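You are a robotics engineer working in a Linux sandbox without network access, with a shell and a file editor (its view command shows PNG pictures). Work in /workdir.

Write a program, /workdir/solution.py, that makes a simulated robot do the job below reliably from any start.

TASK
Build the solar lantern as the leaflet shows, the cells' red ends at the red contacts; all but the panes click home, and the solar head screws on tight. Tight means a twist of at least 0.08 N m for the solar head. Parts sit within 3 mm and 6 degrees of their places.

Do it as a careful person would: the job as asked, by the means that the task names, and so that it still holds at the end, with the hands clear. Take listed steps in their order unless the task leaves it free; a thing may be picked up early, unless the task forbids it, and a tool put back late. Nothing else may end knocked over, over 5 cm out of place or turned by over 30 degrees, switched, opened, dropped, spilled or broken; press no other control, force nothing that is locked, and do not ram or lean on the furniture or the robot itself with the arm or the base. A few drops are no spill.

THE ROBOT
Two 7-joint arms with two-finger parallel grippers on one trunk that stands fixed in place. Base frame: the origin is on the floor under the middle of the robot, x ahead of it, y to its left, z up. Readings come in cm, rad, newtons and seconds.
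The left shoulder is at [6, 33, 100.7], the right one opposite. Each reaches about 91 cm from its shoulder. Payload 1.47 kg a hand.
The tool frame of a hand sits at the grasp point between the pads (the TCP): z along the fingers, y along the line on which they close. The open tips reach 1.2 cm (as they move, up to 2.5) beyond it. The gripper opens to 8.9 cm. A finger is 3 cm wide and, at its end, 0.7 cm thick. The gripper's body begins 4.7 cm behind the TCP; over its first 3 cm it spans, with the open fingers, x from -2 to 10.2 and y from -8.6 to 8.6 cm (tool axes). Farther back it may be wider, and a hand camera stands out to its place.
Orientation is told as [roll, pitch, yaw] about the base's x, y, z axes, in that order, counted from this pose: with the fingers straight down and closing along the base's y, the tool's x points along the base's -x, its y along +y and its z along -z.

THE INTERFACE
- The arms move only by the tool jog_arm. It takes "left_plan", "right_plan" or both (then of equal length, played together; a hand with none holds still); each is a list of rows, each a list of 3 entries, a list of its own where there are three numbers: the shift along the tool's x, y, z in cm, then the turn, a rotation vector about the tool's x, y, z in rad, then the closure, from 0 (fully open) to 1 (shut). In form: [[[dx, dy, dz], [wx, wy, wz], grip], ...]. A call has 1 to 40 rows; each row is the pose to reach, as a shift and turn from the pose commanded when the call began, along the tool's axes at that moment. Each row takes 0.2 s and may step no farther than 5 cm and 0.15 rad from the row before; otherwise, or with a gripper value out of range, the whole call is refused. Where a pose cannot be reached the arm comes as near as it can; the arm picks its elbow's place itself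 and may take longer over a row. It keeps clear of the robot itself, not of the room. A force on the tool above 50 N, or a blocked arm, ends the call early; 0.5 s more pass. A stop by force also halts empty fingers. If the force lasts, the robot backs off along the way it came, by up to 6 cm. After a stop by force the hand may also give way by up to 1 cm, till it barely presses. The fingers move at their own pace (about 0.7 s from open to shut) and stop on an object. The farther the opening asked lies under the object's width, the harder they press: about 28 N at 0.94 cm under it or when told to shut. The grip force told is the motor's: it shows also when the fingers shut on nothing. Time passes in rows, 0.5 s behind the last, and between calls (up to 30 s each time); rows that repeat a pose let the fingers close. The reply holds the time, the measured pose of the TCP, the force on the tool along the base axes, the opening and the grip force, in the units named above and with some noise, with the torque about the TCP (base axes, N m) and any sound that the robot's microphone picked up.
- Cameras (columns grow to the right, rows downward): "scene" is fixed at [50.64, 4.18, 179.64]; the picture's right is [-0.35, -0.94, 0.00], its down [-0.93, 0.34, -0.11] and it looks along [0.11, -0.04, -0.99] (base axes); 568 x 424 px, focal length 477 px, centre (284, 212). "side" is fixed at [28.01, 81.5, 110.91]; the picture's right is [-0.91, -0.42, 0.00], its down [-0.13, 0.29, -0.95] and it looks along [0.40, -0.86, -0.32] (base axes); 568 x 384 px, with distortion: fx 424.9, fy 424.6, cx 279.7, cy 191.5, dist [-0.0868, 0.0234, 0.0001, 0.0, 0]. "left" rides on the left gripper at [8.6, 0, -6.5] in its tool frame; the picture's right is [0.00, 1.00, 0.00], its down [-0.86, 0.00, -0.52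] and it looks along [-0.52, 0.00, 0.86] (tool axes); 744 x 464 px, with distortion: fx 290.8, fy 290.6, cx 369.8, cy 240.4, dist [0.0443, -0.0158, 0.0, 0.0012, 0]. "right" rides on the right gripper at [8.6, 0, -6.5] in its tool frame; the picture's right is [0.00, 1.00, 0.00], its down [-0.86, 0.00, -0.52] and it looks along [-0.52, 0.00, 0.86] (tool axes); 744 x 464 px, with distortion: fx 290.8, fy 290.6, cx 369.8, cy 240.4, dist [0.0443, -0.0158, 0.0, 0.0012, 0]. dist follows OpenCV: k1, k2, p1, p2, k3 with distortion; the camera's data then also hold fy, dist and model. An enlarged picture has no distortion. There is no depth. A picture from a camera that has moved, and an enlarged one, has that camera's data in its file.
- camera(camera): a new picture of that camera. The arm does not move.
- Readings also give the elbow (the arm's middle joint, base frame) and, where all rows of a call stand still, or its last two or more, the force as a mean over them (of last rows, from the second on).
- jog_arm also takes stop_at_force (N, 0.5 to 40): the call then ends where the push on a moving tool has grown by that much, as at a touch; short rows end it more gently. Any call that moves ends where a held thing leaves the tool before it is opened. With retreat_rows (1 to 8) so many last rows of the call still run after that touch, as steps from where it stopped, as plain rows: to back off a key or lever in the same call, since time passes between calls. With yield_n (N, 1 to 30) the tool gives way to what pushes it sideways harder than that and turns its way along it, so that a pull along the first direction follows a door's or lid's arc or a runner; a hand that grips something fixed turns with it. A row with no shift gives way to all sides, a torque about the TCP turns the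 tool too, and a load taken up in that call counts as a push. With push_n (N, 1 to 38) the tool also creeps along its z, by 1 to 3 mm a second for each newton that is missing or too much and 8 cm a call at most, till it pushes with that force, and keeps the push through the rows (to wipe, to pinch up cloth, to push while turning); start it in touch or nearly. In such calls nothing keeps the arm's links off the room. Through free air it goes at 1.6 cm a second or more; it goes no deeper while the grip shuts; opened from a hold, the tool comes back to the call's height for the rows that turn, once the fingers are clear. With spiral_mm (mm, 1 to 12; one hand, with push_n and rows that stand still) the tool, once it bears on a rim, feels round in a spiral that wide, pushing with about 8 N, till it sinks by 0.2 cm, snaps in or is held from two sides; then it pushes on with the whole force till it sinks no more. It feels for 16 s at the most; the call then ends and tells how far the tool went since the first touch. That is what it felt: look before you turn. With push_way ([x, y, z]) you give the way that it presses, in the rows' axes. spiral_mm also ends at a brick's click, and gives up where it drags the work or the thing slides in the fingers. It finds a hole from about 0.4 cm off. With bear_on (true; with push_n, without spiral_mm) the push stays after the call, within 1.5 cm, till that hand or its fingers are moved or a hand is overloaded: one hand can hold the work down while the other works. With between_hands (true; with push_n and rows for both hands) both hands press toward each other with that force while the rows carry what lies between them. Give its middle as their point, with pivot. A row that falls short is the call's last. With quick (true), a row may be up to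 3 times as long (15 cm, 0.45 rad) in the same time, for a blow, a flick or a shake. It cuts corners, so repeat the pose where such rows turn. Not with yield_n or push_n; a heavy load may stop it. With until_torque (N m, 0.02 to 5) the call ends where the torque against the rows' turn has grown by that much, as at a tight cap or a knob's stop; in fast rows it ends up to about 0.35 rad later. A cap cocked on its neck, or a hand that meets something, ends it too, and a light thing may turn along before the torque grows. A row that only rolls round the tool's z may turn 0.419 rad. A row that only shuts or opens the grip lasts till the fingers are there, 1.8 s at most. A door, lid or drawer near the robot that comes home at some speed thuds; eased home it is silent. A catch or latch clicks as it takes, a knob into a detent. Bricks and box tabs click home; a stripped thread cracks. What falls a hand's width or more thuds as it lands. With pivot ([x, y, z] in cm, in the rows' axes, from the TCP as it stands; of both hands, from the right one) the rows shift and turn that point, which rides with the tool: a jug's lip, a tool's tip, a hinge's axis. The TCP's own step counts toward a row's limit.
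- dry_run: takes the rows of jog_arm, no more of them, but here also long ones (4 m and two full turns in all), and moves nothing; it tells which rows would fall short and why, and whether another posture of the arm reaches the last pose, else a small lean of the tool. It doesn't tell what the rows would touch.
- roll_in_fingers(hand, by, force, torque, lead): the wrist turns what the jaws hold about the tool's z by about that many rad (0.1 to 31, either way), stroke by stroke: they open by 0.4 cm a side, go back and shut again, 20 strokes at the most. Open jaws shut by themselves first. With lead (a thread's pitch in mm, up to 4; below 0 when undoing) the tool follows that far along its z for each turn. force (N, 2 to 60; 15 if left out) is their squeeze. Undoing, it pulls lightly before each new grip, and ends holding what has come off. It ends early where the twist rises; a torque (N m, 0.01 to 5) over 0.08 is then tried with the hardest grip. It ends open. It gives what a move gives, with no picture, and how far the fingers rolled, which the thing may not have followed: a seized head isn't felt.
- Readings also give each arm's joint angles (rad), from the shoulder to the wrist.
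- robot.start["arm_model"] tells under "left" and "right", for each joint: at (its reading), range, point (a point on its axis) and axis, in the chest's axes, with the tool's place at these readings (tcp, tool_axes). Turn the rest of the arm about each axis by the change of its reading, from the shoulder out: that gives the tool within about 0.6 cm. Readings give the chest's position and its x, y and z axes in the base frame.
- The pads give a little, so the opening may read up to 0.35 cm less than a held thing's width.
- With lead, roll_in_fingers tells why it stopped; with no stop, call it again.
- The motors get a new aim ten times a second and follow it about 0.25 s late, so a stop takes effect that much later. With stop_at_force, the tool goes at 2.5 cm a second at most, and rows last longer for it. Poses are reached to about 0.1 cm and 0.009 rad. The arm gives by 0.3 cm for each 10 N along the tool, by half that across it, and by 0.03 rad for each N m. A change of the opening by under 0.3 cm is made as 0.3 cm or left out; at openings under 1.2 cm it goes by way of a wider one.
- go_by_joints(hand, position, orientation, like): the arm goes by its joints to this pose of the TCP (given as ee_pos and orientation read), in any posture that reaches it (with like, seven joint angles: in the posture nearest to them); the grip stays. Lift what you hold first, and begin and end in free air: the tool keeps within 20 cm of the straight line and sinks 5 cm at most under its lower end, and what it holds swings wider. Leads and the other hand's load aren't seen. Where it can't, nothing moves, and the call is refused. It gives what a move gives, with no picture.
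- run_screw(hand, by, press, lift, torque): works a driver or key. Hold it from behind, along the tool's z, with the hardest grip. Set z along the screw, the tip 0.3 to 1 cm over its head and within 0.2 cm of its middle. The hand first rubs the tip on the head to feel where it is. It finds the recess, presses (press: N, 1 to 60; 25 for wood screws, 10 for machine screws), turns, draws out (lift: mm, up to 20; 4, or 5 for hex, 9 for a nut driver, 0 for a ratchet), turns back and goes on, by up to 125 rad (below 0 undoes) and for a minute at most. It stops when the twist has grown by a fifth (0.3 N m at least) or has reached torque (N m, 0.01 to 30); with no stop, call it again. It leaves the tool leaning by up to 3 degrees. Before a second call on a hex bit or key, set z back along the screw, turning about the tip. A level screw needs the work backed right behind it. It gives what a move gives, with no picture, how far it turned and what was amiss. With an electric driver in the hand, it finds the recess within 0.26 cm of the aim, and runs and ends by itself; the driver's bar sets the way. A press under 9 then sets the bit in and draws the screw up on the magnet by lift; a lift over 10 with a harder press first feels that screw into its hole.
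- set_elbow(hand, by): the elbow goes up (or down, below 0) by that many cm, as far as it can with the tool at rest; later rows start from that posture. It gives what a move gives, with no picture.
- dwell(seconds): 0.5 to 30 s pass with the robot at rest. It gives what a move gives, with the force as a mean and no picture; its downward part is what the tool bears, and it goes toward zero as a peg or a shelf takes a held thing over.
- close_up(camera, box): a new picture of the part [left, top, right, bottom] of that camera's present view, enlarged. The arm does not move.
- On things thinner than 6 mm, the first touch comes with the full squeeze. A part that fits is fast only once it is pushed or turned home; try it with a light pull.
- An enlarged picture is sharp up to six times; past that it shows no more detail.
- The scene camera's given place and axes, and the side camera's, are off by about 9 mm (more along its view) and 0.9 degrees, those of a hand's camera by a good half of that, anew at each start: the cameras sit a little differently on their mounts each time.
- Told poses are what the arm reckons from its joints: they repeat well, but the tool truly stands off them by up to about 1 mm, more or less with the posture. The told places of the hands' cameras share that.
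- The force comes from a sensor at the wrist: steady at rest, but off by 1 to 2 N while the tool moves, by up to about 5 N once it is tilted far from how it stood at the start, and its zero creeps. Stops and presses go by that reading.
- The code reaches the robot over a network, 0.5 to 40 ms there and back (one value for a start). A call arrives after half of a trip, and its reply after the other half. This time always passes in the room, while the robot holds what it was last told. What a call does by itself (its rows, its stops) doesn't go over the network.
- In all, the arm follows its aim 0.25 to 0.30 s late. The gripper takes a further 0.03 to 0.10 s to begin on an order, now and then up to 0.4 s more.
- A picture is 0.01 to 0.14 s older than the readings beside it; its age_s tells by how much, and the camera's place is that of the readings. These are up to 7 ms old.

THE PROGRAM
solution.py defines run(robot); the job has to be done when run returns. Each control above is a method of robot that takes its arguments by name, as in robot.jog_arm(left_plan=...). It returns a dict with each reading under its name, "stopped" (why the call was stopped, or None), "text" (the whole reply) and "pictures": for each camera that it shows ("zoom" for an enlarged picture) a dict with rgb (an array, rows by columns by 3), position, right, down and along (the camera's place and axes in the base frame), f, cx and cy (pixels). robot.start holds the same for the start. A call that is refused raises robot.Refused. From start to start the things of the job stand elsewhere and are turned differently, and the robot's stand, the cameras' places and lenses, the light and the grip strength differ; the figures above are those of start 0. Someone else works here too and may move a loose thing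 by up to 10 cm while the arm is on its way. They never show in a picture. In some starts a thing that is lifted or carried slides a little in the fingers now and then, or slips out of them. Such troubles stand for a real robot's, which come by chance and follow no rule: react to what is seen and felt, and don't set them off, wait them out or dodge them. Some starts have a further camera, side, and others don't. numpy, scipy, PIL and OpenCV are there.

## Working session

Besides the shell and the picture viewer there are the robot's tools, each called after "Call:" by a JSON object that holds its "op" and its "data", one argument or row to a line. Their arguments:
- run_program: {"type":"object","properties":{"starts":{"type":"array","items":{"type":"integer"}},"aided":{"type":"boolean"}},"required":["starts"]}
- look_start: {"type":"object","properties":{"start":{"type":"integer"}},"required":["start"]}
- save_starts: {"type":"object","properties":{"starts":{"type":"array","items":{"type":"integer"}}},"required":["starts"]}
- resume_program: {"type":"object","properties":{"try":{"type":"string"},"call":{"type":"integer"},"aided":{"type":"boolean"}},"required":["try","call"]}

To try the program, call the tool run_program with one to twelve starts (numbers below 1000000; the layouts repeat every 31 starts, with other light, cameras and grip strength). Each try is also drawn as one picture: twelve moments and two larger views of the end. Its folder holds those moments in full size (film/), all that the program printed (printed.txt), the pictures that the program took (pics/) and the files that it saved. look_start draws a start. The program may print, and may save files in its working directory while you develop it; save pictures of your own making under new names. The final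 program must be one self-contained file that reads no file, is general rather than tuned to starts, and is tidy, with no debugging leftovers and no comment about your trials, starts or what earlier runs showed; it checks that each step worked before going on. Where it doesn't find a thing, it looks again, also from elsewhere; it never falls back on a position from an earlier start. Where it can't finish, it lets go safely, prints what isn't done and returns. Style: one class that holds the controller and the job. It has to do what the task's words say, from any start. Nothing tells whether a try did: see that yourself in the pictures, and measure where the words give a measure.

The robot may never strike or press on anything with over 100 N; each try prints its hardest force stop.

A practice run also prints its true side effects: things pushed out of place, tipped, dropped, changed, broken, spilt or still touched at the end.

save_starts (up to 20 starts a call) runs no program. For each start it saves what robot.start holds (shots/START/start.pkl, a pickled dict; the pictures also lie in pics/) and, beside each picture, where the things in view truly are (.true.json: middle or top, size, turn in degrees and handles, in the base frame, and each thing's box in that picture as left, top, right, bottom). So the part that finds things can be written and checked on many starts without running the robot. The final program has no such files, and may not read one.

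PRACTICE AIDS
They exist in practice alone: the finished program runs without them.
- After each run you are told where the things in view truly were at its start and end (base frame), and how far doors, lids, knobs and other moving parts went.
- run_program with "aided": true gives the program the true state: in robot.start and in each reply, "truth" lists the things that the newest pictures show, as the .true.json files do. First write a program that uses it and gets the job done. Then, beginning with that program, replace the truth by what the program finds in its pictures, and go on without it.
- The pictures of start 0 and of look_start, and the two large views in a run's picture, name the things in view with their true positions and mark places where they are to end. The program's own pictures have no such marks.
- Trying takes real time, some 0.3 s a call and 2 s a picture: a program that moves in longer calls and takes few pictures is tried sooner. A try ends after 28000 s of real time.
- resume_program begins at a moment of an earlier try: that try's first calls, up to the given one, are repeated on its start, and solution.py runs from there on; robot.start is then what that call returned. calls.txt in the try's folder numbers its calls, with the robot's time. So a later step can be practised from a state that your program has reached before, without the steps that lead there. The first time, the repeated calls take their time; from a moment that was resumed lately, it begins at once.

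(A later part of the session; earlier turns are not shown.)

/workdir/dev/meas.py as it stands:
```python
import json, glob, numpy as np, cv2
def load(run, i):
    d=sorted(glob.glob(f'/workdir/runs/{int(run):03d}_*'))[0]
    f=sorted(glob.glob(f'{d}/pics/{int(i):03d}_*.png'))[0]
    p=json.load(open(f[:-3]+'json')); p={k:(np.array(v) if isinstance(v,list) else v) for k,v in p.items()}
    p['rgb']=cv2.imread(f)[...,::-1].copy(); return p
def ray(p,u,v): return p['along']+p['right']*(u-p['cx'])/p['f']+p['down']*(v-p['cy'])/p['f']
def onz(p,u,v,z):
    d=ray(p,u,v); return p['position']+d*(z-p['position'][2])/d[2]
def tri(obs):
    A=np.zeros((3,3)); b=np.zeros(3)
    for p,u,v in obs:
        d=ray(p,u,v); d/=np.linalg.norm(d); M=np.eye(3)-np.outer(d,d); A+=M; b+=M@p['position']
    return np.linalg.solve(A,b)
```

```bash
cd /workdir && cat src/b_models.py src/b_robot.py
```

```text
# ------------------------------------------------------------------ the parts

DECK = 3.6
UPRIGHT = np.eye(4)
LYING = turn(y=PI / 2)
FLIPPED = turn(x=PI)


def base_model():
    """The base: its foot on z = 0, the red contacts on +x."""
    solids = [block([(6.4, 6.4, 0), (6.4, 6.4, 0.78), (5.68, 5.68, 1.24)]), box(3.83, 3.83, 0, 1.6)]
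    for k in range(4):
        solids += [carry(turn(z=k * PI / 2), wall) for wall in (box(0.885, 4.05, 0, DECK, 4.715), box(0.225, 5.6, 0, DECK, 5.375))]
    for side in (1, -1):
        solids.append(box(0.205, 3.83, 1.6, 3.27, side * 3.625))
        for bay in (1.6, -1.6):
            solids.append(box(0.36, 0.66, 1.6, 2.8, side * 2.98, bay))
            solids += [box(0.19, 0.15, 1.6, 2.32, side * 2.1, bay + y) for y in (0.9, -0.9)]
    return wire_model(solids)


def post_model():
    """A tenon, and on it a core with four ribs that leave grooves for the panes."""
    solids = [block([(0.36, 0.36, 0), (0.5, 0.5, 0.25), (0.5, 0.5, 1.6)]),
              block([(0.4, 0.4, 1.6), (0.4, 0.4, 11.78), (0.28, 0.28, 12.1)])]
    solids += [block([(0.295, 0.295, 1.6), (0.295, 0.295, 11.77), (0.16, 0.16, 12.09)], x, y)
               for x in (0.505, -0.505) for y in (0.505, -0.505)]
    return wire_model(solids)


def pane_model():
    """Dark bars in a clear sheet."""
    bars = [box(3.68, 0.17, low, high) for low, high in ((0.3, 0.8), (4.95, 5.25), (9.4, 9.9))] + [box(0.15, 0.17, 0.8, 9.4)]
    return wire_model(bars, clear=[block([(3.84, 0.15, 0), (4.1, 0.15, 0.26), (4.1, 0.15, 9.94), (3.84, 0.15, 10.2)])])


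def describe(name, model, colour, turns, marks=(), rests=(UPRIGHT,), **handling):
    """A kind of thing.

    It looks the same after so many turns about its z (0: it is round). marks are a colour and the solid that has it;
    rests are the ways that it lies on a table, the usual one first. A part has pinches: the point between the pads,
    its width there and in how many directions round its z it can be taken. The tips go deep past that point and may
    lean by tilt; lead is how high the part waits over its seat.
    """
    return SimpleNamespace(name=name, model=model, colour=colour, turns=turns, rests=rests,
                           box=cuboid(*np.c_[model.corners.min(0), model.corners.max(0)]),
                           marks=[(mark, planes_of(solid)) for mark, solid in marks], **handling)


BASE = describe('base', base_model(), 'dark', 4, [('other', box(3.8, 3.8, 0, 4))],
                pinches=[((0, side * 4.715, 2.9), 1.77, 2) for side in (1, -1)], deep=1.0, tilt=0.8)
CELL = describe('cell', wire_model([lathe([(0.7, -2.5), (0.7, 2.4)])], lines=[closed(lathe([(0.702, 1.2)]))]), 'green', 0,
                [('red', box(1, 1, 1.2, 3))], [LYING], pinches=[((0, 0, 0), 1.4, 2)], deep=0.3, tilt=0.1, lead=2.8, snap=0.5)
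COVER = describe('battery cover', wire_model([block([(3.65, 3.65, 0), (3.75, 3.75, 0.1), (3.75, 3.75, 0.3)]),
                                              lathe([(1.1, 0.3), (1.1, 1.75), (0.95, 1.9)])]), 'white', 4,
                 pinches=[((0, 0, 1.2), 2.2, 16)], deep=0.65, tilt=0.3, lead=1.4, snap=0.25)
CANDLE = describe('candle', wire_model([lathe([(1.7, 0), (1.7, 4.8), (1.5, 5.0)]), lathe([(0.19, 5.0), (0.55, 5.7), (0.1, 7.1)])]),
                  'white', 0, [('warm', box(1, 1, 5.05, 8))], [LYING, UPRIGHT],
                  pinches=[((0, 0, 3.0), 3.4, 32)], deep=1.4, tilt=0.85, lead=2.5, snap=0.7)
POST = describe('post', post_model(), 'dark', 4, rests=[LYING], pinches=[((0, 0, 10.6), 1.6, 4)], deep=1.2, tilt=0.85, lead=2.3, snap=0.7)
PANE = describe('pane', pane_model(), 'dark', 2, rests=[turn(x=PI / 2)], pinches=[((0, 0, 8.7), 0.34, 2)], deep=1.4, tilt=0.45, lead=11.3, snap=0)
ROOF = describe('roof', wire_model([block([(6, 6, 0), (6, 6, 1.25), (2.3, 2.3, 3.8)]), lathe([(2, 3.8), (2, 5.83), (1.85, 6)])]),
                'dark', 4, pinches=[((0, 0, 5.0), 4.0, 16)], deep=0.9, tilt=0.45, lead=1.9, snap=0.6)
HEAD = describe('solar head', wire_model([lathe([(2.7, 0), (2.7, 2), (2.5, 2.2)])]), 'warm', 0, [('blue', lathe([(1.9, 1.5), (1.9, 3)]))],
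                pinches=[((0, 0, 1.2), 5.4, 16)], deep=0.85, tilt=0.0, lead=2.7, snap=0.9)
REST = describe('cell rest', wire_model([box(3.6, 4.2, 0, 0.8)]), 'warm', 2, [('any', box(2.8, 3.1, 0, 1))])
HOLDER = describe('post holder', wire_model([box(10, 2.8, 0, 2.2)]), 'warm', 2)
RACK = describe('pane rack', wire_model([box(5.45, 9, 0, 2.6)]), 'warm', 2)

PASSED = {'cell': ('base', 'cell'), 'candle': ('battery cover',), 'solar head': ('roof',)}
SLOTS = [(HOLDER, POST, [shift(x, 0, 0.6) for x in (-7.2, -2.4, 2.4, 7.2)]),
         (RACK, PANE, [shift(0, y, 0.5) for y in (-6.6, -2.2, 2.2, 6.6)])]
STEPS = [(CELL, [shift(0, y, 2.3) @ LYING for y in (1.6, -1.6)]),
         (COVER, [shift(z=3.28)]),
         (CANDLE, [shift(z=3.58)]),
         (POST, [turn(z=k * PI / 2) @ shift(4.6, 4.6, 2.0) for k in range(4)]),
         (PANE, [turn(z=k * PI / 2) @ shift(0, 4.6, DECK) for k in range(4)]),
         (ROOF, [shift(z=13.1)]),
         (HEAD, [shift(z=17.9)])]


# ------------------------------------------------------------------ the hand

HANDS = ('left', 'right')
OTHER = {'left': 'right', 'right': 'left'}
DOWN = np.diag([-1.0, 1.0, -1.0, 1.0])
MOUNT = shift(8.64, 0, -6.5) @ turn(y=-0.5434) @ turn(z=PI / 2)
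PARK = {hand: shift(42, y, 105) @ turn(z=PI) @ DOWN for hand, y in zip(HANDS, (36, -32))}
WORKSPACE = ((28, -55), (98, 52))
TILTS = (0, 0.1, -0.1, 0.2, -0.2, 0.3, -0.3, 0.45, -0.45, 0.6, -0.6, 0.785, -0.785)
WIDEST = 8.88
HOVER = 4.0
RELEASE = 0.6


def tip_depth(opening):
    """How far the finger tips reach beyond the TCP."""
    return math.sqrt(5.5 ** 2 - (opening / 2 - 0.9) ** 2) - 2.955


def finger_solids(opening, margin):
    """The fingers as the hand's camera sees them."""
    tip, inner = tip_depth(opening), opening / 2
    solids = []
    for side in (1, -1):
        solids += [box(1.6 + margin, 0.36 + margin / 2, tip - 4.0, tip + margin, 0, side * (inner + 0.36 + margin / 2)),
                   box(0.8 + margin, 0.35 + margin, tip - 4.0, tip - 0.8 + margin, 0, side * (inner + 1.05)),
                   box(1.5 + margin, 1.5 + margin, tip - 8.0, tip - 3.9 + margin, 0, side * (inner + 1.5))]
    return solids


@functools.lru_cache(64)
def hand_boxes(opening):
    """Boxes round the fingers, their links, the gripper's body, its camera and the last joint."""
    tip, inner = tip_depth(opening), opening / 2
    fingers = [cuboid((-half, half), (side * inner, side * (inner + thick)), (tip - far, tip - near)) for side in (1, -1)
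               for half, thick, near, far in ((1.6, 0.72, 0, 4), (0.8, 1.4, 0.8, 4), (1.5, 2.4, 3.7, 5.2), (1.5, 3.5, 5.2, 6.4),
                                              (1.5, 4.4, 6.4, 10))]
    return np.array(fingers + [cuboid((-2.4, 2.9), (-5, 5), (-12, -4.6)), cuboid((-5.5, 0), (-3.5, 3.5), (-12, -8.2)),
                               cuboid((7, 10.8), (-1.5, 1.5), (-10, -6.2)), cuboid((2.9, 8), (-1, 1), (-14, -8.5)),
                               cuboid((-4.7, 4.7), (-4.7, 6.2), (-30, -12))])


def limb(start, end, axis, sideways):
    """A box round a link of the arm, which reaches sideways along its joint's axis."""
    along = unit(end - start - axis * (axis @ (end - start)))
    frame = shift(*start)
    frame[:3, :3] = np.c_[along, axis, np.cross(along, axis)]
    return frame @ cuboid((-4.5, np.linalg.norm(end - start) + 4.5), (-sideways, 5), (-4.5, 4.5))


def grips(kind, pose, table):
    """The tool's poses, in the part's frame, that hold a part which lies so; with the part's width there."""
    down = -pose[2, :3]
    for point, width, ways in kind.pinches:
        for angle, tilt in itertools.product(np.arange(ways) * 2 * PI / ways, TILTS):
            closing = turn(z=angle)[:3, 1]
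            slope = abs(closing @ down)
            room = carry(pose, point)[2] - table - 0.25 - slope * (width / 2 + 1.1)
            room = room if kind in (POST, PANE, CANDLE) else min(room, kind.deep)
            if slope < 0.4 and room > 0.2:
                along, deep = unit(down - closing * (closing @ down)), min(kind.deep, room)
                frame = shift(*point)
                frame[:3, :3] = np.c_[np.cross(closing, along), closing, along]
                share = min(1.0, room / (deep * math.cos(tilt) + 1.6 * abs(math.sin(tilt))))
                yield frame @ turn(y=tilt) @ shift(1.6 * (1 - share) * np.sign(tilt), 0, share * deep - tip_depth(width)), width
```

```bash
cd /workdir && cat src/c_control.py src/d_see.py
```

```text
class Mishap(Exception):
    """A step did not go as planned."""


class LanternBuilder:
    """The controller of the two arms, and the job.

    A thing has a kind and a pose, a seat (its pose in the base) once it is built in, and a fixture while it stands in one.
    """

    def __init__(self, robot):
        self.robot = robot
        self.reply = robot.start
        self.closure = dict.fromkeys(HANDS, 0.0)
        self.mount_error = dict.fromkeys(HANDS, np.eye(4))
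        self.reading_error = dict.fromkeys(HANDS, np.zeros(6))
        self.heard = ''
        self.table = 74.0
        self.front = None
        self.room = [cuboid((25, 110), (-70, 70), (0, self.table + 15))]
        self.things = []
        self.base = None
        self.load = None
        self.active = None

    # -------------------------------------------------------------- readings

    def call(self, control, **arguments):
        self.reply = {**self.reply, **getattr(self.robot, control)(**arguments)}
        self.heard += ''.join(line for line in self.reply['text'].splitlines() if line.startswith('heard'))
        return self.reply

    def reading(self, hand, name):
        return np.array(self.reply[f'{hand}_{name}'], float)

    def told_tool(self, hand):
        pose = shift(*self.reading(hand, 'ee_pos'))
        pose[:3, :3] = Rotation.from_euler('xyz', self.reading(hand, 'orientation')).as_matrix()
        return pose @ DOWN

    def tool(self, hand):
        """The tool's pose, in agreement with where its camera was told to be in the last picture."""
        told, error = self.told_tool(hand), self.reading_error[hand]
        pose = turn(*error[3:]) @ told
        pose[:3, 3] = told[:3, 3] + error[:3]
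        return pose

    def opening(self, hand):
        return round(float(self.reading(hand, 'grip_width')), 2)

    # -------------------------------------------------------------- kinematics

    def shoulder(self, hand):
        return np.add(self.robot.start['chest position'], self.robot.start['arm_model'][hand]['point'][0])

    def arm(self, hand, angles):
        """The tool's pose and the joints' points and axes at these joint angles."""
        model = self.robot.start['arm_model'][hand]
        rotation, origin = np.eye(3), np.array(self.robot.start['chest position'], float)
        points, axes = np.array(model['point']), unit(np.array(model['axis']))
        for k, change in enumerate(angles - np.array(model['at'])):
            joint = cv2.Rodrigues(axes[k] * change)[0]
            moved = rotation @ (points[k] - joint @ points[k])
            points[k], axes[k] = rotation @ points[k] + origin, rotation @ axes[k]
            rotation, origin = rotation @ joint, origin + moved
        pose = shift(*(rotation @ model['tcp'] + origin))
        pose[:3, :3] = rotation @ np.array(model['tool_axes']).T
        return pose, points, axes

    def posture(self, hand, pose):
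        """Joint angles for the pose with the elbow straight up, or None where the arm would be near a limit."""
        wrist = carry(pose, [0, 0, -24.7]) - self.shoulder(hand)
        if np.linalg.norm(wrist) > 73:
            return None
        angles = np.array([math.atan2(wrist[1], wrist[0]) * self.robot.start['arm_model'][hand]['axis'][0][2], 0.3, 0, 1.7, 0, 1.0, 0])
        at, _, axes = self.arm(hand, angles)
        angles[6] = heading(inverse(at) @ pose) * (axes[6] @ at[:3, 2])
        free = [0, 1, 3, 4, 5, 6]
        for _ in range(20):
            at, points, axes = self.arm(hand, angles)
            error = np.r_[(pose[:3, 3] - at[:3, 3]) / 30, cv2.Rodrigues(pose[:3, :3] @ at[:3, :3].T)[0].ravel()]
            if np.abs(error).max() < 5e-4:
                angles[6] = wrap(angles[6])
                roomy = 0.62 < angles[3] < 2.9 and 0.2 < angles[5] < 2.7 and abs(angles[4]) < 2.0 and abs(angles[6]) < 2.9
                return angles if roomy else None
            jacobian = np.vstack([np.cross(axes, at[:3, 3] - points).T / 30, axes.T])[:, free]
            change = jacobian.T @ np.linalg.solve(jacobian @ jacobian.T + 1e-3 * np.eye(6), error)
            angles[free] += change * min(1.0, 0.5 / np.abs(change).max())
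        return None

    def body(self, hand, angles, opening):
        """The tool's pose, and boxes round the hand, the forearm and the elbow."""
        pose, points, axes = self.arm(hand, angles)
        forearm, elbow = limb(points[5], points[3], axes[5], 11), limb(points[3], points[2], axes[3], 12.5)
        return pose, np.concatenate([pose @ hand_boxes(opening), [forearm, elbow]])

    def obstacles(self, hand, without=()):
        """Boxes round the room, the other arm and the things on the table."""
        other = OTHER[hand]
        angles = self.reading(other, 'joint angles') if other != self.active or hand == self.active else self.posture(other, PARK[other])
        return np.array([*self.room, *self.body(other, angles, WIDEST)[1], *self.boxes(without)])

    def boxes(self, without=()):
        return [thing.pose @ thing.kind.box for thing in self.things if not any(thing is other for other in without)]

    # -------------------------------------------------------------- motion

    def jog(self, hand, steps, **options):
        """Plays steps (shift and rotation vector in the tool's axes) as rows; gives the reason of a stop, if any."""
        rows = [[list(map(float, six[:3])), list(map(float, six[3:])), self.closure[hand]] for six in steps]
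        return self.call('jog_arm', **{f'{hand}_plan': rows}, **options)['stopped']

    def glide(self, hand, goal, pace=3.0, **options):
        """Goes straight to the goal, by pace cm a row at most; gives the reason of a stop, if any."""
        change = six_of(inverse(self.tool(hand)) @ goal)
        count = min(math.ceil(max(np.linalg.norm(change[:3]) / pace, np.linalg.norm(change[3:]) / 0.1, 1e-6)), 39)
        return self.jog(hand, [change * share / count for share in np.r_[np.arange(count) + 0.5, count]], **options)

    def move(self, hand, goal, pace=3.0):
        stopped = self.glide(hand, goal, pace)
        if stopped:
            raise Mishap(stopped)

    def rise(self, hand, height):
        self.move(hand, shift(z=height) @ self.tool(hand), 1.5)

    def swing(self, hand, pose, angles):
        """Goes to the pose by the joints."""
        try:
            stopped = self.call('go_by_joints', hand=hand, position=pose[:3, 3].tolist(), like=angles.tolist(),
                                orientation=Rotation.from_matrix((pose @ DOWN)[:3, :3]).as_euler('xyz').tolist())['stopped']
        except self.robot.Refused as refusal:
            stopped = str(refusal)
        if stopped:
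            raise Mishap(stopped)

    def fingers(self, hand, opening):
        self.closure[hand] = float(np.clip(1 - opening / WIDEST, 0, 1))
        self.jog(hand, [np.zeros(6)] * 2)

    def route(self, hand, goal):
        """The lowest clear way to the goal: the poses and postures after rising and before sinking."""
        start, opening = self.tool(hand), self.opening(hand)
        carried = np.array([self.load.grip @ self.load.kind.box] if self.load else np.zeros((0, 4, 4)))
        obstacles = self.obstacles(hand, [self.load])

        def lifted(pose, height, pull):
            lift = max(0.0, self.table + height - bounds(pose @ np.concatenate([hand_boxes(opening), carried]))[0][:, 2].min())
            return shift(*unit((self.shoulder(hand) - pose[:3, 3])[:2]) * pull * lift, lift) @ pose

        def gap(angles):
            pose, boxes = self.body(hand, angles, opening)
            return clearance(np.concatenate([boxes, pose @ carried]), obstacles)

        def clear(first, last, margin):
            count = math.ceil(np.abs(last - first) @ (35, 35, 20, 20, 10, 12, 5) + 1e-6)
            ends = gap(first) - 0.25, gap(last) - 0.25
            return all(gap(first + (last - first) * k / count) > min(margin, ends[0] + 0.2 * k, ends[1] + 0.2 * (count - k))
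                       for k in range(1, count))

        now, last = self.reading(hand, 'joint angles'), self.posture(hand, goal)
        for margin, height, pull in itertools.product((1.5, 0.5), np.arange(7.5, 36, 2.5), (0, 0.4, 0.8)) if last is not None else ():
            poses = [lifted(start, height, pull), lifted(goal, height, pull)]
            up, over = now if np.allclose(poses[0], start) else self.posture(hand, poses[0]), self.posture(hand, poses[1])
            if (up is not None and over is not None and gap(over) > margin / 3 and gap(up) > min(margin / 3, gap(now) - 0.01 + (gap(now) < 0))
                    and clear(up, over, margin) and clear(now, up, 0) and clear(over, last, 0)):
                return poses, over
        raise Mishap('there is no clear way for the arm')

    def travel(self, hand, goal):
        """Takes the hand to the goal over whatever is in the way, after parking the other one."""
        if self.active not in (hand, None):
            self.park()
        self.active = hand
        (up, over), angles = self.route(hand, goal)
        if np.linalg.norm((up - self.tool(hand))[:3, 3]) > 0.1:
            self.move(hand, up)
        self.swing(hand, over, angles)
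        if np.linalg.norm((over - goal)[:3, 3]) > 0.1:
            stopped = self.glide(hand, goal, stop_at_force=8)
            if stopped:
                raise Mishap(stopped)

    def park(self):
        if self.active:
            self.travel(self.active, PARK[self.active])
            self.active = None

    # -------------------------------------------------------------- pictures

    def look(self, hand, points=None, margin=1.0):
        """A picture of the hand's camera, enlarged to the points with a margin in cm."""
        lens = self.robot.start['pictures'][hand]
        size = np.array(lens['rgb'].shape[1::-1], float)
        low, high = np.zeros(2), size
        if points is not None:
            local = carry(inverse(self.tool(hand) @ MOUNT @ self.mount_error[hand]), points)
            depth = np.maximum(local[:, 2:], 2.0)
            slopes = np.clip(np.vstack([(local[:, :2] - margin) / depth, (local[:, :2] + margin) / depth]), -1.3, 1.3)
            square = (slopes ** 2).sum(1, keepdims=True)
            pixels = slopes * (1 + lens['dist'][0] * square + lens['dist'][1] * square ** 2) * lens['f'] + (lens['cx'], lens['cy'])
            low, high = np.clip(pixels.min(0), 0, size), np.clip(pixels.max(0), 0, size)
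            span = size * np.clip(((high - low) / size).max(), 1 / 6, 1)
            low = np.clip((low + high - span) / 2, 0, size - span)
            high = low + span
        picture = self.call('close_up', camera=hand, box=[round(v) for v in (*low, *high)])['pictures']['zoom']
        told = shift(*picture['position'])
        told[:3, :3] = Rotation.from_matrix(np.c_[picture['right'], picture['down'], picture['along']]).as_matrix()
        tool, read = told @ inverse(MOUNT), self.told_tool(hand)
        self.reading_error[hand] = np.r_[tool[:3, 3] - read[:3, 3], six_of(tool @ inverse(read))[3:]]
        return make_view(picture, hand, told, self.mount_error[hand], self.opening(hand), self.table)

    def gaze(self, hand, point, distance, yaws):
        """Points the hand's camera at the point from that far, with the tool as upright as the arm allows."""
        outward = math.atan2(*(point - self.shoulder(hand))[1::-1])
        obstacles = self.obstacles(hand, [self.load])
        for tilt, yaw in itertools.product(np.arange(0, 1.0, 0.15), yaws):
            pose = turn(z=outward) @ turn(y=-tilt) @ turn(z=yaw) @ DOWN
            pose[:3, 3] = point - carry(pose @ MOUNT, unit(np.array([0, -0.15, 1])) * distance)
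            angles = self.posture(hand, pose)
            if angles is not None and clearance(self.body(hand, angles, WIDEST)[1], obstacles) > 1.5:
                self.travel(hand, pose)
                return True
        return False

    # -------------------------------------------------------------- knowing where things are

    def add(self, kind, pose, fixture=None):
        self.things.append(SimpleNamespace(kind=kind, pose=pose, seat=None, fixture=fixture, grip=None))
        return self.things[-1]

    def lantern(self):
        return [thing for thing in self.things if thing.seat is not None]

    def carried_by(self, thing):
        """The thing and all that is built into it or stands in it."""
        if thing is self.base:
            return self.lantern()
        return [other for other in self.things if other is thing or other.fixture is thing]

    def update(self, thing, pose):
        change = pose @ inverse(thing.pose)
        for member in self.carried_by(thing):
            member.pose = change @ member.pose

    def blockers(self, around, without=()):
        """The solids of the things near a pose, which may hide it."""
        return [(thing.kind.model.solids, thing.pose) for thing in self.things
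                if np.linalg.norm((thing.pose - around)[:2, 3]) < 22 and not any(thing is other for other in without)]

    def find(self, views, kind, region, without=(), lies=None):
        """The pose in the region at which the pictures show a thing of this kind best, or None."""
        taken = self.room + [box for box in self.boxes(without) if kind is not CELL or box[2, 2] < 0.01]
        best, found = 1.0, None
        for lie in lies or [resting(kind, rest) for rest in kind.rests]:
            lie = shift(z=self.table) @ lie
            points, weights = probes(kind, lie)
            width, length = np.ptp(carry(lie, kind.model.corners), axis=0)[:2]
            spread = [max(0.8, length / 6), max(0.8, width / 6), 0.01, 0.001, 0.001, 0.2]
            spread[:2] = [max(spread[:2])] * 2
            for pose in likely_poses(views, kind, lie, region, taken):
                frame = pose @ inverse(lie) @ shift(z=self.table)
                pose, support = refit(views, kind.model, pose, frame, spread, self.blockers(pose, without))
                colours = likeness(views, carry(pose @ inverse(lie), points), weights)
                if support > 0.4 and support + colours > best:
                    best, found = support + colours, pose
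        return found

    def overview(self, offset):
        """Four pictures of the table, two by each hand."""
        views = []
        for hand, side in zip(HANDS, (1, -1)):
            self.fingers(hand, WIDEST)
            for x, tilt in ((48, 0.3), (66, 0.6)):
                self.travel(hand, shift(x - offset / 2, side * (21 - offset), self.table + 33) @ turn(y=-tilt) @ turn(z=PI) @ DOWN)
                views.append(self.look(hand))
        return views

    def search(self, views, kind, lies=None):
        """Finds a thing in the pictures of the table, taking more of them from elsewhere if need be."""
        for offset in (None, 12, -6):
            if offset is not None:
                views += self.overview(offset)
            pose = self.find(views[-4:], kind, WORKSPACE, lies=lies)
            if pose is not None:
                return self.add(kind, pose)
        raise Mishap(f'the {kind.name} is not to be seen')

    def survey(self):
        """Finds the base, calibrates the cameras on it, then finds the room's edges and all other things."""
        unknown, self.active = self.room, 'right'
        self.park()
        views = self.overview(0)
        self.room = room_boxes(views, self.table)
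        self.base = self.search(views, BASE)
        self.base.seat = np.eye(4)
        self.room += unknown
        self.calibrate()
        for view in views:
            view.pose = view.told @ self.mount_error[view.hand]
        self.room = room_boxes(views, self.table)
        self.front = straight_edge(views, shift(22, 5, self.table), 38, 70)
        for kind in (ROOF, RACK, HOLDER):
            self.search(views, kind)
        for holder, kind, slots in SLOTS:
            fixture = next(thing for thing in self.things if thing.kind is holder)
            for slot in slots:
                self.add(kind, fixture.pose @ slot, fixture)
        cells = [self.search(views, CELL, [shift(z=height) @ resting(CELL, LYING) for height in (0.5, 0)]) for _ in range(2)]
        middle = np.mean([cell.pose[:3, 3] for cell in cells], axis=0)
        rest = self.add(REST, shift(*middle[:2], self.table) @ turn(z=heading(cells[0].pose, 2)))
        for cell in cells:
            cell.fixture = rest
        for kind in (COVER, HEAD, CANDLE):
            self.search(views, kind)

    def calibrate(self):
        """Looks at the base from several sides, and works out how the cameras sit and how high the table is."""
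        sights = []
        for hand in HANDS[::-1]:
            for yaw in (-0.7, -2.0, 2.0, 0.7):
                if self.gaze(hand, self.base.pose[:3, 3] + (0, 0, 2), 38, [yaw]):
                    view = self.look(hand, [self.base.pose[:3, 3] + (0, 0, 2)], 10)
                    pose, support = refit([view], BASE.model, self.base.pose, self.base.pose, [1.8, 1.8, 1.2, 0.03, 0.03, 0.08])
                    if not sights:
                        pose = toward_contacts(view, pose)
                        self.base.pose = self.base.pose @ turn(z=heading(inverse(self.base.pose) @ pose))
                        pose, support = refit([view], BASE.model, pose, pose, [0.5, 0.5, 0.5, 0.03, 0.03, 0.03])
                    if support > 0.5:
                        sights.append((hand, view.told, inverse(view.pose) @ pose))
        if min(sum(sight[0] == hand for sight in sights) for hand in HANDS) < 2:
            raise Mishap('the base is not seen well enough to calibrate the cameras')
        guess = shift(*self.base.pose[:2, 3], self.table) @ turn(z=heading(self.base.pose))

        def misfit(values):
            errors, base = dict(zip(HANDS, values[:12].reshape(2, 6))), guess @ step(values[12:])
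            return np.concatenate([six_of(inverse(base) @ told @ step(errors[hand]) @ seen) / (0.04, 0.04, 0.05, 0.005, 0.005, 0.003)
                                   for hand, told, seen in sights] +
                                  [error / (0.5, 0.5, 0.5, 0.01, 0.01, 0.01) for error in errors.values()] +
                                  [values[14:17] / (0.15, 0.002, 0.002)])

        values = optimize.least_squares(misfit, optimize.least_squares(misfit, np.zeros(18)).x, loss='soft_l1').x
        self.mount_error = dict(zip(HANDS, map(step, values[:12].reshape(2, 6))))
        self.base.pose = guess @ step(values[12:] * (1, 1, 1, 0, 0, 1))
        self.table = self.base.pose[2, 3]

    def confirm(self, view, thing, spread):
        """Fits a thing, with what is built into it, near where it should be; tells whether it is there."""
        members = self.lantern() if thing is self.base else [thing]
        model = assembled([(member.kind.model, inverse(thing.pose) @ member.pose) for member in members])
        centre = (thing.pose @ thing.kind.box)[:3, 3]
        frame = thing.pose if abs(thing.pose[2, 2]) > 0.9 else shift(*centre) @ turn(z=heading(thing.pose, 2))
        pose, support = refit([view], model, thing.pose, frame, spread, self.blockers(thing.pose, members))
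        if support > 0.45:
            self.update(thing, pose)
        return support > 0.45

    def confirm_load(self, hand, view):
        """Fits the part in the hand, which may have slid between the pads."""
        load, tool = self.load, self.tool(hand)
        pose, support = refit([view], load.kind.model, tool @ load.grip, tool, [0.7, 0.08, 0.7, 0.015, 0.12, 0.03],
                              self.blockers(tool, [load]))
        if support < 0.35:
            raise Mishap(f'the {load.kind.name} is not seen in the hand')
        load.pose, load.grip = pose, inverse(tool) @ pose

    def seek(self, hand, thing):
        """Finds a thing that is not where it should be: near there first, then all over the table."""
        point = np.r_[thing.pose[:2, 3], self.table]
        for attempt in range(5):
            views = self.overview(12 * (attempt - 3)) if attempt > 2 else []
            if attempt < 3 and self.gaze(hand, point, 36, [(PI, 2.2, -2.2), (1.2, 2.0, 0.6), (-1.2, -2.0, -0.6)][attempt]):
                views = [self.look(hand)]
            region = WORKSPACE if attempt > 2 else (point[:2] - 20, point[:2] + 20)
            pose = self.find(views, thing.kind, region, self.carried_by(thing)) if views else None
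            if pose is not None:
                thing.fixture = None
                self.update(thing, pose)
                return
        raise Mishap(f'the {thing.kind.name} is not to be seen')
```

```bash
cd /workdir && cat src/e_plan.py dev/xlib.py dev/vis.py dev/show.py && tail -n 75 runs/014_start37/log.txt | cut -c1-260
```

```text
    # -------------------------------------------------------------- planning

    def strain(self, hand, pose, rise, opening, obstacles):
        """How awkward it is to come straight down to a pose from that high; infinite where it is out of reach or blocked."""
        cost = 6 * math.acos(min(1.0, -pose[2, 2])) ** 2 + 0.01 * abs(pose[1, 3] - self.shoulder(hand)[1])
        for height in (0, rise):
            angles = self.posture(hand, shift(z=height) @ pose)
            if angles is None:
                return math.inf
            boxes = self.body(hand, angles, opening)[1]
            gap = clearance(boxes, obstacles)
            if gap < 0.12 or bounds(boxes)[0][:, 2].min() < self.table - 0.2:
                return math.inf
            cost += 0.6 * max(0, 1.2 - gap) + 2 * max(0, 0.9 - angles[3]) + 0.03 * angles[6] ** 2 + 2 * max(0, abs(angles[6]) - 2.6)
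        return cost

    def plan(self, thing, pose, targets, seated):
        """The easiest hand and grip that take a thing from a pose to one of the targets: its seats, or places on the table."""
        kind, best = thing.kind, None
        rise, tilt = (kind.lead, kind.tilt) if seated else (HOVER, 0.85)
        around_pick = {hand: self.obstacles(hand, [*self.carried_by(thing), thing.fixture if kind is CELL else None]) for hand in HANDS}
        passed = [other for other in self.lantern() if seated and other.kind.name in PASSED.get(kind.name, ())]
        around_target = {hand: self.obstacles(hand, self.carried_by(thing) + passed) for hand in HANDS}
        known = {}
        for (grip, width), hand in itertools.product(sorted(grips(kind, pose, self.table), key=lambda each: (pose @ each[0])[2, 2]), HANDS):
            if best and 6 * math.acos(min(1.0, -(pose @ grip)[2, 2])) ** 2 > best.cost:
                break
            options = [target for target in targets if -(target @ grip)[2, 2] > math.cos(tilt + 0.06)]
            slack, first = min(((slack, self.strain(hand, pose @ grip, HOVER, width + slack, around_pick[hand]) + 0.6 / slack)
                                for slack in (1.4, 0.7) if options), key=lambda each: each[1], default=(0, math.inf))
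            for target in options if first < (best.cost if best else math.inf) else ():
                key = hand, ((target @ grip).round(1) + 0.0).tobytes()
                if key not in known:
                    known[key] = self.strain(hand, target @ grip, rise, width + RELEASE, around_target[hand])
                cost = first + known[key] + 0.1 * (hand != self.active)
                if cost < (best.cost if best else math.inf):
                    best = SimpleNamespace(cost=cost, thing=thing, hand=hand, grip=grip, width=width, slack=slack, target=target)
        return best

    def seats(self, kind, seat):
        """The poses, all alike to look at, in which a part fills its seat."""
        count = 1 if kind is CELL else kind.turns or 16
        return [self.base.pose @ seat @ turn(z=2 * PI * k / count) for k in range(count)]

    def table_spots(self):
        """A grid of spots on the table, how far each is from the front edge, and how far from each shoulder."""
        spots = np.mgrid[30:80:1.0, -32:46:1.0].reshape(2, -1).T
        inland = (spots - self.front[:2, 3]) @ self.front[:2, 0]
        return spots, inland, {hand: np.linalg.norm(spots - self.shoulder(hand)[:2], axis=1) for hand in HANDS}

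    def building_site(self):
        """Poses for the base that both arms reach from above, and the small parts that lie in the way there."""
        small = [thing for thing in self.things if thing.kind in (COVER, CANDLE, HEAD) and thing.seat is None]
        fixed = np.array(self.room + self.boxes([*small, *self.lantern()]))
        tall = [box for box in fixed if bounds(box)[1][2] > self.table + 8]
        spots, inland, reach = self.table_spots()
        away = np.linalg.norm(spots - self.base.pose[:2, 3], axis=1)
        awkward = np.maximum(reach['right'] - 60, 0) + np.maximum(reach['left'] - 65, 0)
        if awkward[away.argmin()] < 2:
            return [], []
        cost = (awkward + 0.03 * away + 0.25 * np.maximum(14 - inland, 0) + 0.25 * np.maximum(14 - distance_from(tall, spots), 0) +
                sum(1.5 * (distance_from([thing.pose @ thing.kind.box], spots) < 8.5) for thing in small))
        yaw = heading(self.base.pose)
        for k in np.argsort(np.where(inland > 8.5, cost, np.inf))[:600]:
            poses = [shift(*spots[k], self.table) @ turn(z=yaw - wrap(yaw, PI / 2) + n * PI / 2) for n in range(4)]
            outline = poses[0][None] @ BASE.box
            if clearance(outline, fixed) > 1.2:
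                return poses, [thing for thing in small if clearance(outline, thing.pose[None] @ thing.kind.box) < 1.2]
        return [], []

    def free_places(self, thing, keep_clear=()):
        """Lists of poses in which a thing may be laid aside, one list for each spot, the roomiest and handiest first."""
        lie = resting(thing.kind, thing.kind.rests[0])
        radius = np.linalg.norm(carry(lie, thing.kind.model.corners)[:, :2], axis=1).max()
        boxes = [*self.room, *self.boxes([thing]), *keep_clear]
        spots, inland, reach = self.table_spots()
        gap = distance_from(boxes, spots) - radius
        tall = distance_from([box for box in boxes if bounds(box)[1][2] > self.table + 8], spots)
        cost = (0.03 * np.linalg.norm(spots - thing.pose[:2, 3], axis=1) + 0.5 * np.maximum(3 - gap, 0) + 0.2 * np.maximum(13 - tall, 0) +
                0.2 * np.maximum(radius + 4 - inland, 0) + 0.3 * np.maximum(np.minimum(*reach.values()) - 62, 0))
        cost[(gap < 0.8) | (inland < radius + 1.5)] = np.inf
        for _ in range(25):
            k = cost.argmin()
            if cost[k] == np.inf:
                return
            cost[np.linalg.norm(spots - spots[k], axis=1) < 4] = np.inf
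            yield [shift(*spots[k], self.table) @ turn(z=n * PI / 4) @ lie for n in range(8)]

    def detour(self, thing, seats=None, keep_clear=()):
        """A plan that lays a thing aside; with seats, so that it can go into one of them from there."""
        for poses in self.free_places(thing, keep_clear):
            if seats is not None:
                onward = [(plan.cost, n) for n, pose in enumerate(poses) if (plan := self.plan(thing, pose, seats, True))]
                poses = [poses[n] for cost, n in onward if cost < min(onward)[0] + 1]
            elif thing.kind is CANDLE:
                poses = [pose for pose in poses if pose[0, 2] < -0.5]
            plan = self.plan(thing, thing.pose, poses, False)
            if plan:
                return plan
        raise Mishap(f'the {thing.kind.name} lies so that it cannot be taken to its place')

import pickle, time, traceback, io
np.set_printoptions(precision=2, suppress=True, linewidth=220)
LOG = io.StringIO()
def log(*a): print(*[round(float(x), 2) if isinstance(x, (float, np.floating)) else x for x in a], file=LOG)
_refit = refit
def refit(views, model, pose, frame, spread, blockers=()):
    p, q = _refit(views, model, pose, frame, spread, blockers)
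    if len(views) == 1:
        log('      fit', views[0].n, six_of(inverse(frame) @ p @ inverse(pose) @ frame), q)
        FITS.append((views[0].n, X.who, p, q))
    return p, q
FITS = []
class X(LanternBuilder):
    who = None
    def __init__(s, robot):
        super().__init__(robot); s.truth = robot.start.get('truth'); s.views = []; s.n = 0
    def call(s, control, **a):
        s.n += 1
        r = super().call(control, **a)
        if r.get('truth'): s.truth = r['truth']
        if control != 'close_up':
            h = a.get('hand') or ('left' if 'left_plan' in a else 'right')
            extra = [l[:230] for l in r['text'].splitlines() if not l.startswith(('clock', 'left_', 'right_', 'chest'))]
            log('   ', s.n, f"{r['clock']:.0f}s", control[:4], h[0], np.array(r[h + '_ee_pos']), 'F', np.array(r[h + '_ft_force']).round(1), 'w', r[h + '_grip_width'], 'j3', r[h + '_joint angles'][2], {k: v for k, v in a.items() if 'plan' not in k and k not in ('position', 'like', 'orientation', 'hand', 'push_way')} or '', extra or '')
        else: s.rgb = r['pictures']['zoom']['rgb']
        return r
    def look(s, hand, pts=None, margin=1.):
        v = super().look(hand, pts, margin); v.n = len(s.views)
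        s.views.append(dict(tag=f'c{s.n}', hand=hand, told=v.told, pose=v.pose, focal=v.focal, centre=v.centre, jpg=cv2.imencode('.jpg', s.rgb, [1, 96])[1], opening=s.opening(hand), truth=s.truth, things=s.world()['things']))
        return v
    def note(s, *a): log(' ', *a)
    def world(s): return dict(room=s.room, front=s.front, things=[(t.kind.name, t.pose, next((k for k, o in enumerate(s.things) if o is t.fixture), None)) for t in s.things])
    def confirm(s, view, thing, *a, **k): X.who = thing.kind.name; return super().confirm(view, thing, *a, **k)
    def confirm_load(s, *a, **k): X.who = s.load.kind.name; return super().confirm_load(*a, **k)
    def survey(s):
        super().survey(); pickle.dump(s.world(), open('world.pkl', 'wb'))
        log('SURVEY', s.table, *[six_of(e) * [1, 1, 1, 100, 100, 100] for e in s.mount_error.values()], [(t.kind.name, t.pose[:2, 3]) for t in s.things if t.fixture is None])
    def pick(s, plan):
        log('PICK', plan.thing.kind.name, plan.hand, 'call', s.n, plan.thing.pose[:3, 3], '->', plan.target[:3, 3], 'cost', plan.cost); return super().pick(plan)
    def dump(s):
        pickle.dump(s.views, open('views.pkl', 'wb')); pickle.dump(FITS, open('fits.pkl', 'wb')); open('log.txt', 'w').write(LOG.getvalue())
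def run(robot):
    s = X(robot)
    try: job(s)
    except Exception as e: log(traceback.format_exc()); print('EXC', repr(e)[:150])
    finally: s.dump()
import sys, glob, json, pickle
sys.path.insert(0,'/workdir/dev')
import os
for f in sorted(glob.glob('/workdir/src/[ab]_*.py')): exec(compile(open(f).read(), f, 'exec'))
from meas import load
np.set_printoptions(precision=3,suppress=True,linewidth=180)
def mkview(p, fix=np.eye(4)):
    T=np.eye(4); U,_,V=np.linalg.svd(np.c_[p['right'],p['down'],p['along']]); T[:3,:3]=U@V; T[:3,3]=p['position']
    return SimpleNamespace(told=T,pose=T@fix,focal=p['f'],centre=np.array([p['cx'],p['cy']]),rgb=p['rgb'],image=cv2.GaussianBlur(p['rgb'].astype(np.float32),(0,0),0.7),blockers=[])
def overlay(view, items, up=2, gamma=0.6, blockers=()):
    im=np.clip(255*(view.rgb[...,::-1]/255.)**gamma,0,255).astype(np.uint8)
    im=cv2.resize(im,None,fx=up,fy=up,interpolation=cv2.INTER_CUBIC)
    for model,pose in items:
        e=seen_edges(view,model,pose,[*blockers,*view.blockers])
        if not len(e): continue
        err,merit,_,_=edge_errors(view,e,pose,0.02)
        for (u,v),m in zip(project(view,carry(pose,e[:,:3]))[0],merit):
            cv2.circle(im,(int(((u+.5)*up-.5)*16),int(((v+.5)*up-.5)*16)),14 if up>1 else 8,(0,255,0) if m>0.3 else (0,0,255),-1,cv2.LINE_AA,4)
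    return im
def ptri(obs):
    """obs: (view, pose, u, v) -> point in model axes"""
    A=np.zeros((3,3)); b=np.zeros(3)
    for v,T,x,y in obs:
        C=inverse(T)@v.pose; d=C[:3,:3]@np.r_[(np.array([x,y])-v.centre)/v.focal,1]; d/=np.linalg.norm(d); M=np.eye(3)-np.outer(d,d); A+=M; b+=M@C[:3,3]
    return np.linalg.solve(A,b)
def pplane(v,T,x,y,axis,val):
    C=inverse(T)@v.pose; d=C[:3,:3]@np.r_[(np.array([x,y])-v.centre)/v.focal,1]
    return C[:3,3]+d*(val-C[axis,3])/d[axis]
def score(M,views,poses,tol):
    s=0
    for v,T in zip(views,poses):
        e=seen_edges(v,M,T,v.blockers)
        if len(e): s+=(edge_errors(v,e,T,tol)[1]-0.25).sum()
    return s
def dims(make,par,views,poses,names=None,steps=(0.06,0.03,0.015),refit=None):
    for st in steps:
        for n in names or par:
            c={}
            def f(k):
                if k not in c:
                    try: c[k]=score(make(**{**par,n:par[n]+k*st}),views,poses,max(st,0.015))
                    except Exception as e: c[k]=-1e9
                return c[k]
            k=0
            for it in range(5):
                b=max((k,k-1,k+1),key=f)
                if b==k: break
                k=b
            par[n]=round(par[n]+k*st,3)
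        M=make(**par)
        if refit is not None: poses[:]=[fine_fit([v],M,T,T,refit)[0] for v,T in zip(views,poses)]
        print(par)
    return par
_a=0.5434
MOUNT=np.eye(4); MOUNT[:3,:3]=np.array([[0,1,0],[-np.cos(_a),0,-np.sin(_a)],[-np.sin(_a),0,np.cos(_a)]]).T; MOUNT[:3,3]=8.64,0,-6.5
def undist(p):
    if 'dist' not in p: return p
    K=np.array([[p['f'],0,p['cx']],[0,p['fy'],p['cy']],[0,0,1]]); K2=K.copy(); K2[1,1]=p['f']
    q=dict(p); q['rgb']=cv2.undistort(p['rgb'],K,np.array(p['dist']),None,K2); return q
FIX8={'right':step([0.4631,0.0354,-0.2959,0.0026,0.0012,-0.0028]),'left':step([0.1685,-0.1362,0.8025,-0.0014,0.0063,0.002])}
def views(run):
    run=str(run); d=sorted(glob.glob(f'/workdir/runs/{int(run.split("_")[0]):03d}_'+('start'+run.split('_')[1] if '_' in run else '*')))[0]; out=[]
    for v in pickle.load(open(d+'/views.pkl','rb')):
        v=SimpleNamespace(**v)
        if hasattr(v,'jpg'): v.rgb=cv2.imdecode(v.jpg,1)
        v.image=cv2.GaussianBlur(v.rgb.astype(np.float32),(0,0),0.7)
        v.blockers=[([planes_of(s) for s in finger_solids(v.opening,0.08)],v.told@inverse(MOUNT))]; out.append(v)
    return out
def true(v,name): return [shift(*t['centre'][:2], t['foot_top_z'][0]) @ turn(z=np.radians(t['yaw'])) for t in v.truth if t['name'] == name]
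import mont
def prep(v, table=74.):
    m=np.ones(v.image.shape[:2],np.uint8); tool=v.told@inverse(MOUNT)
    for s in finger_solids(v.opening,0.2): cv2.fillConvexPoly(m,cv2.convexHull(project(v,carry(tool,s))[0].round().astype(np.int32)),0)
    v.open=m>0; v.colours=colour_layers(v,table); return v
from vis import *
def show(V,ids,cols=2,gamma=.7,scale=1.):
    ims=[]
    for i in ids:
        im=np.clip(255*(V[i].rgb[...,::-1]/255.)**gamma,0,255).astype(np.uint8).copy()
        cv2.putText(im,f'{i} {V[i].tag}',(4,16),0,0.5,(0,255,255),1); ims.append(im)
    mont.mont(ims,'/workdir/view/m.png',cols,scale=scale)
if __name__=='__main__':
    show(views(sys.argv[1]),[int(a) for a in sys.argv[2:]])
    67 133s jog_ l [58.05 -7.36 81.6 ] F [-0.1 -0.4 -0.6] w 1.33 j3 -0.03  ["left joints allow a turn about the tool's z of: [4.014, -2.618]"]
      fit 19 [ 0.08  0.   -0.08 -0.   -0.02  0.  ] 0.8
      fit 19 [-0.03 -0.    0.   -0.   -0.    0.  ] 0.92
  align cell [-0.05 -0.01 -0.01  0.    0.02  0.  ]
    69 137s jog_ l [58.03 -7.44 79.28] F [ 0.2 -1.  -0.7] w 1.33 j3 -0.03 {'stop_at_force': 4} ["left joints allow a turn about the tool's z of: [4.189, -2.793]", "stopped in row 11 (left hand): the force on the tool changed by as much as was asked; the comman
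  touch cell 0.53 [ 0.01 -0.1 ]
    70 138s jog_ l [58.06 -7.43 78.96] F [-6.5  3.7 11.3] w 1.33 j3 -0.02 {'push_n': 12} ["left joints allow a turn about the tool's z of: [4.189, -2.793]", 'heard: snap']
  press cell 12 [ 0.04 -0.09  0.21] heard: snap
    71 140s jog_ l [58.08 -7.39 78.97] F [ 0.7  1.1 -0.2] w 2.02 j3 -0.03  ["left joints allow a turn about the tool's z of: [4.189, -2.793]"]
    72 142s jog_ l [58.06 -7.38 82.17] F [-0.4 -0.7 -0.2] w 2.02 j3 -0.02  ["left joints allow a turn about the tool's z of: [4.014, -2.618]"]
      fit 20 [ 0.06 -0.18 -0.05  0.    0.   -0.  ] 0.93
      fit 20 [-0.13 -0.02 -0.06 -0.   -0.02 -0.03] 0.94
  placed cell True [ 0.06 -0.03 -0.13  0.03 -0.02 -0.  ]
PICK cell left call 73 [50.31 18.95 75.24] -> [58.14 -4.46 76.37] cost 1.05
    74 144s jog_ l [58.05 -7.37 82.13] F [-0.1 -0.2 -0.2] w 2.81 j3 -0.02  ["left joints allow a turn about the tool's z of: [4.014, -2.618]"]
    75 145s jog_ l [58.05 -7.38 84.23] F [ 0.5 -0.4 -0.2] w 2.81 j3 -0.02  ["left joints allow a turn about the tool's z of: [4.014, -2.618]"]
    76 148s go_b l [50.27 18.93 84.02] F [ 0.2 -0.3  0. ] w 2.81 j3 0.01  
    77 149s jog_ l [50.31 19.01 81.62] F [0.1 0.1 0. ] w 2.81 j3 0.02 {'stop_at_force': 8} ["left joints allow a turn about the tool's z of: [1.92, -4.887]"]
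      fit 21 [ 0.25  0.01  0.01 -0.   -0.   -0.  ] 0.87
    79 150s jog_ l [50.36 18.76 80.79] F [-0.2 -0.2 -0.1] w 2.81 j3 0.02  ["left joints allow a turn about the tool's z of: [1.92, -4.887]"]
    80 152s jog_ l [50.27 18.7  77.52] F [ 0.1 -0.2  0.2] w 2.81 j3 0.02 {'stop_at_force': 5} ["left joints allow a turn about the tool's z of: [2.618, -4.887]"]
    81 154s jog_ l [50.27 18.7  77.53] F [-0.1 -0.2  0.3] w 1.4 j3 0.02  ["left joints allow a turn about the tool's z of: [2.618, -4.887]"]
    82 155s jog_ l [50.25 18.72 81.48] F [ 0.1 -0.2  0.2] w 1.4 j3 0.03  ["left joints allow a turn about the tool's z of: [1.92, -4.887]"]
    83 156s jog_ l [50.24 18.72 84.49] F [ 0.   0.  -0.1] w 1.4 j3 0.03  ["left joints allow a turn about the tool's z of: [1.92, -4.363]"]
    84 159s go_b l [58.14 -4.54 84.43] F [-0.4 -0.1 -0.3] w 1.4 j3 0.0  
    85 161s jog_ l [58.06 -4.3  81.48] F [0.  0.  0.1] w 1.4 j3 0.0 {'stop_at_force': 8} ["left joints allow a turn about the tool's z of: [4.014, -2.793]"]
      fit 22 [-0.11  0.04  0.04 -0.   -0.02  0.  ] 0.91
      fit 22 [ 0.03 -0.03  0.02 -0.    0.    0.  ] 0.88
  align cell [ 0.05  0.07 -0.27  0.    0.02  0.  ]
    87 162s jog_ l [58.3  -4.41 81.57] F [ 0.  -0.2 -0.4] w 1.4 j3 -0.01  ["left joints allow a turn about the tool's z of: [4.014, -2.793]"]
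      fit 23 [ 0.04  0.   -0.05 -0.   -0.   -0.  ] 0.86
      fit 23 [-0.02  0.01 -0.04 -0.   -0.    0.  ] 0.88
  align cell [-0.08 -0.05  0.07 -0.    0.   -0.  ]
    89 164s jog_ l [58.23 -4.37 81.46] F [ 0.2 -0.3 -0.2] w 1.4 j3 -0.01  ["left joints allow a turn about the tool's z of: [4.014, -2.793]"]
      fit 24 [ 0.02 -0.   -0.02 -0.   -0.01  0.  ] 0.87
      fit 24 [-0.01 -0.01  0.02 -0.    0.    0.  ] 0.88
  align cell [ 0.01 -0.   -0.01 -0.    0.01 -0.  ]
    91 167s jog_ l [58.19 -4.37 79.56] F [ 0.1 -0.4 -0.3] w 1.4 j3 -0.01 {'stop_at_force': 4} ["left joints allow a turn about the tool's z of: [4.189, -2.793]", "stopped in row 9 (left hand): the force on the tool changed by as much as was asked; the commande
  touch cell 0.89 [-0.03  0.  ]
    92 168s jog_ l [58.18 -4.39 81.53] F [ 0.4 -0.3 -0.3] w 1.4 j3 -0.01  ["left joints allow a turn about the tool's z of: [4.014, -2.793]"]
      fit 25 [-0.03  0.    0.02 -0.    0.01 -0.  ] 0.86
      fit 25 [-0.01  0.01  0.   -0.    0.   -0.  ] 0.87
  align cell [-0.05 -0.02 -0.05 -0.   -0.   -0.  ]
    94 171s jog_ l [58.2  -4.41 79.56] F [-0.1  0.  -0.4] w 1.4 j3 -0.01 {'stop_at_force': 4} ["left joints allow a turn about the tool's z of: [4.189, -2.793]", "stopped in row 10 (left hand): the force on the tool changed by as much as was asked; the command
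  touch cell 0.88 [-0.03 -0.03]
    95 172s jog_ l [58.28 -4.31 81.5 ] F [-0.1 -0.1 -0.5] w 1.4 j3 -0.01  ["left joints allow a turn about the tool's z of: [4.014, -2.793]"]
      fit 26 [ 0.02  0.   -0.01 -0.   -0.01 -0.  ] 0.85
      fit 26 [ 0.01 -0.02  0.01  0.   -0.    0.  ] 0.87
  align cell [-0.02  0.04  0.03 -0.    0.01 -0.  ]
    97 175s jog_ l [58.19 -4.31 79.53] F [-0.5 -0.3 -0.2] w 1.4 j3 -0.01 {'stop_at_force': 4} ["left joints allow a turn about the tool's z of: [4.189, -2.793]", "stopped in row 9 (left hand): the force on the tool changed by as much as was asked; the commande
  touch cell 0.85 [-0.04  0.05]
    98 177s jog_ l [58.21 -4.34 81.54] F [ 0.  -0.4 -0.2] w 1.4 j3 -0.0  ["left joints allow a turn about the tool's z of: [4.014, -2.793]"]
      fit 27 [-0.01 -0.    0.    0.    0.01  0.  ] 0.85
      fit 27 [-0.    0.01 -0.01 -0.   -0.   -0.  ] 0.88
  align cell [-0.04  0.04 -0.02 -0.    0.   -0.  ]
    100 180s jog_ l [58.19 -4.36 79.54] F [-0.3 -0.3  0. ] w 1.4 j3 -0.0 {'stop_at_force': 4} ["left joints allow a turn about the tool's z of: [4.189, -2.793]", "stopped in row 10 (left hand): the force on the tool changed by as much as was asked; the command
  touch cell 0.84 [-0.03  0.02]
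    101 181s jog_ l [58.22 -4.3  81.56] F [ 0.  -0.2 -0.1] w 1.4 j3 -0.0  ["left joints allow a turn about the tool's z of: [4.014, -2.793]"]
Traceback (most recent call last):
  File "solution.py", line 1259, in run
    try: job(s)
         ~~~^^^
  File "solution.py", line 1262, in job
    def job(s): s.build()
                ~~~~~~~^^
  File "solution.py", line 1213, in build
    self.fit_part(kind, seat)
    ~~~~~~~~~~~~~^^^^^^^^^^^^
  File "solution.py", line 1204, in fit_part
    self.insert(plan)
    ~~~~~~~~~~~^^^^^^
  File "solution.py", line 1162, in insert
    raise Mishap(f'the {kind.name} does not go in')
<run_path>.Mishap: the cell does not go in
```

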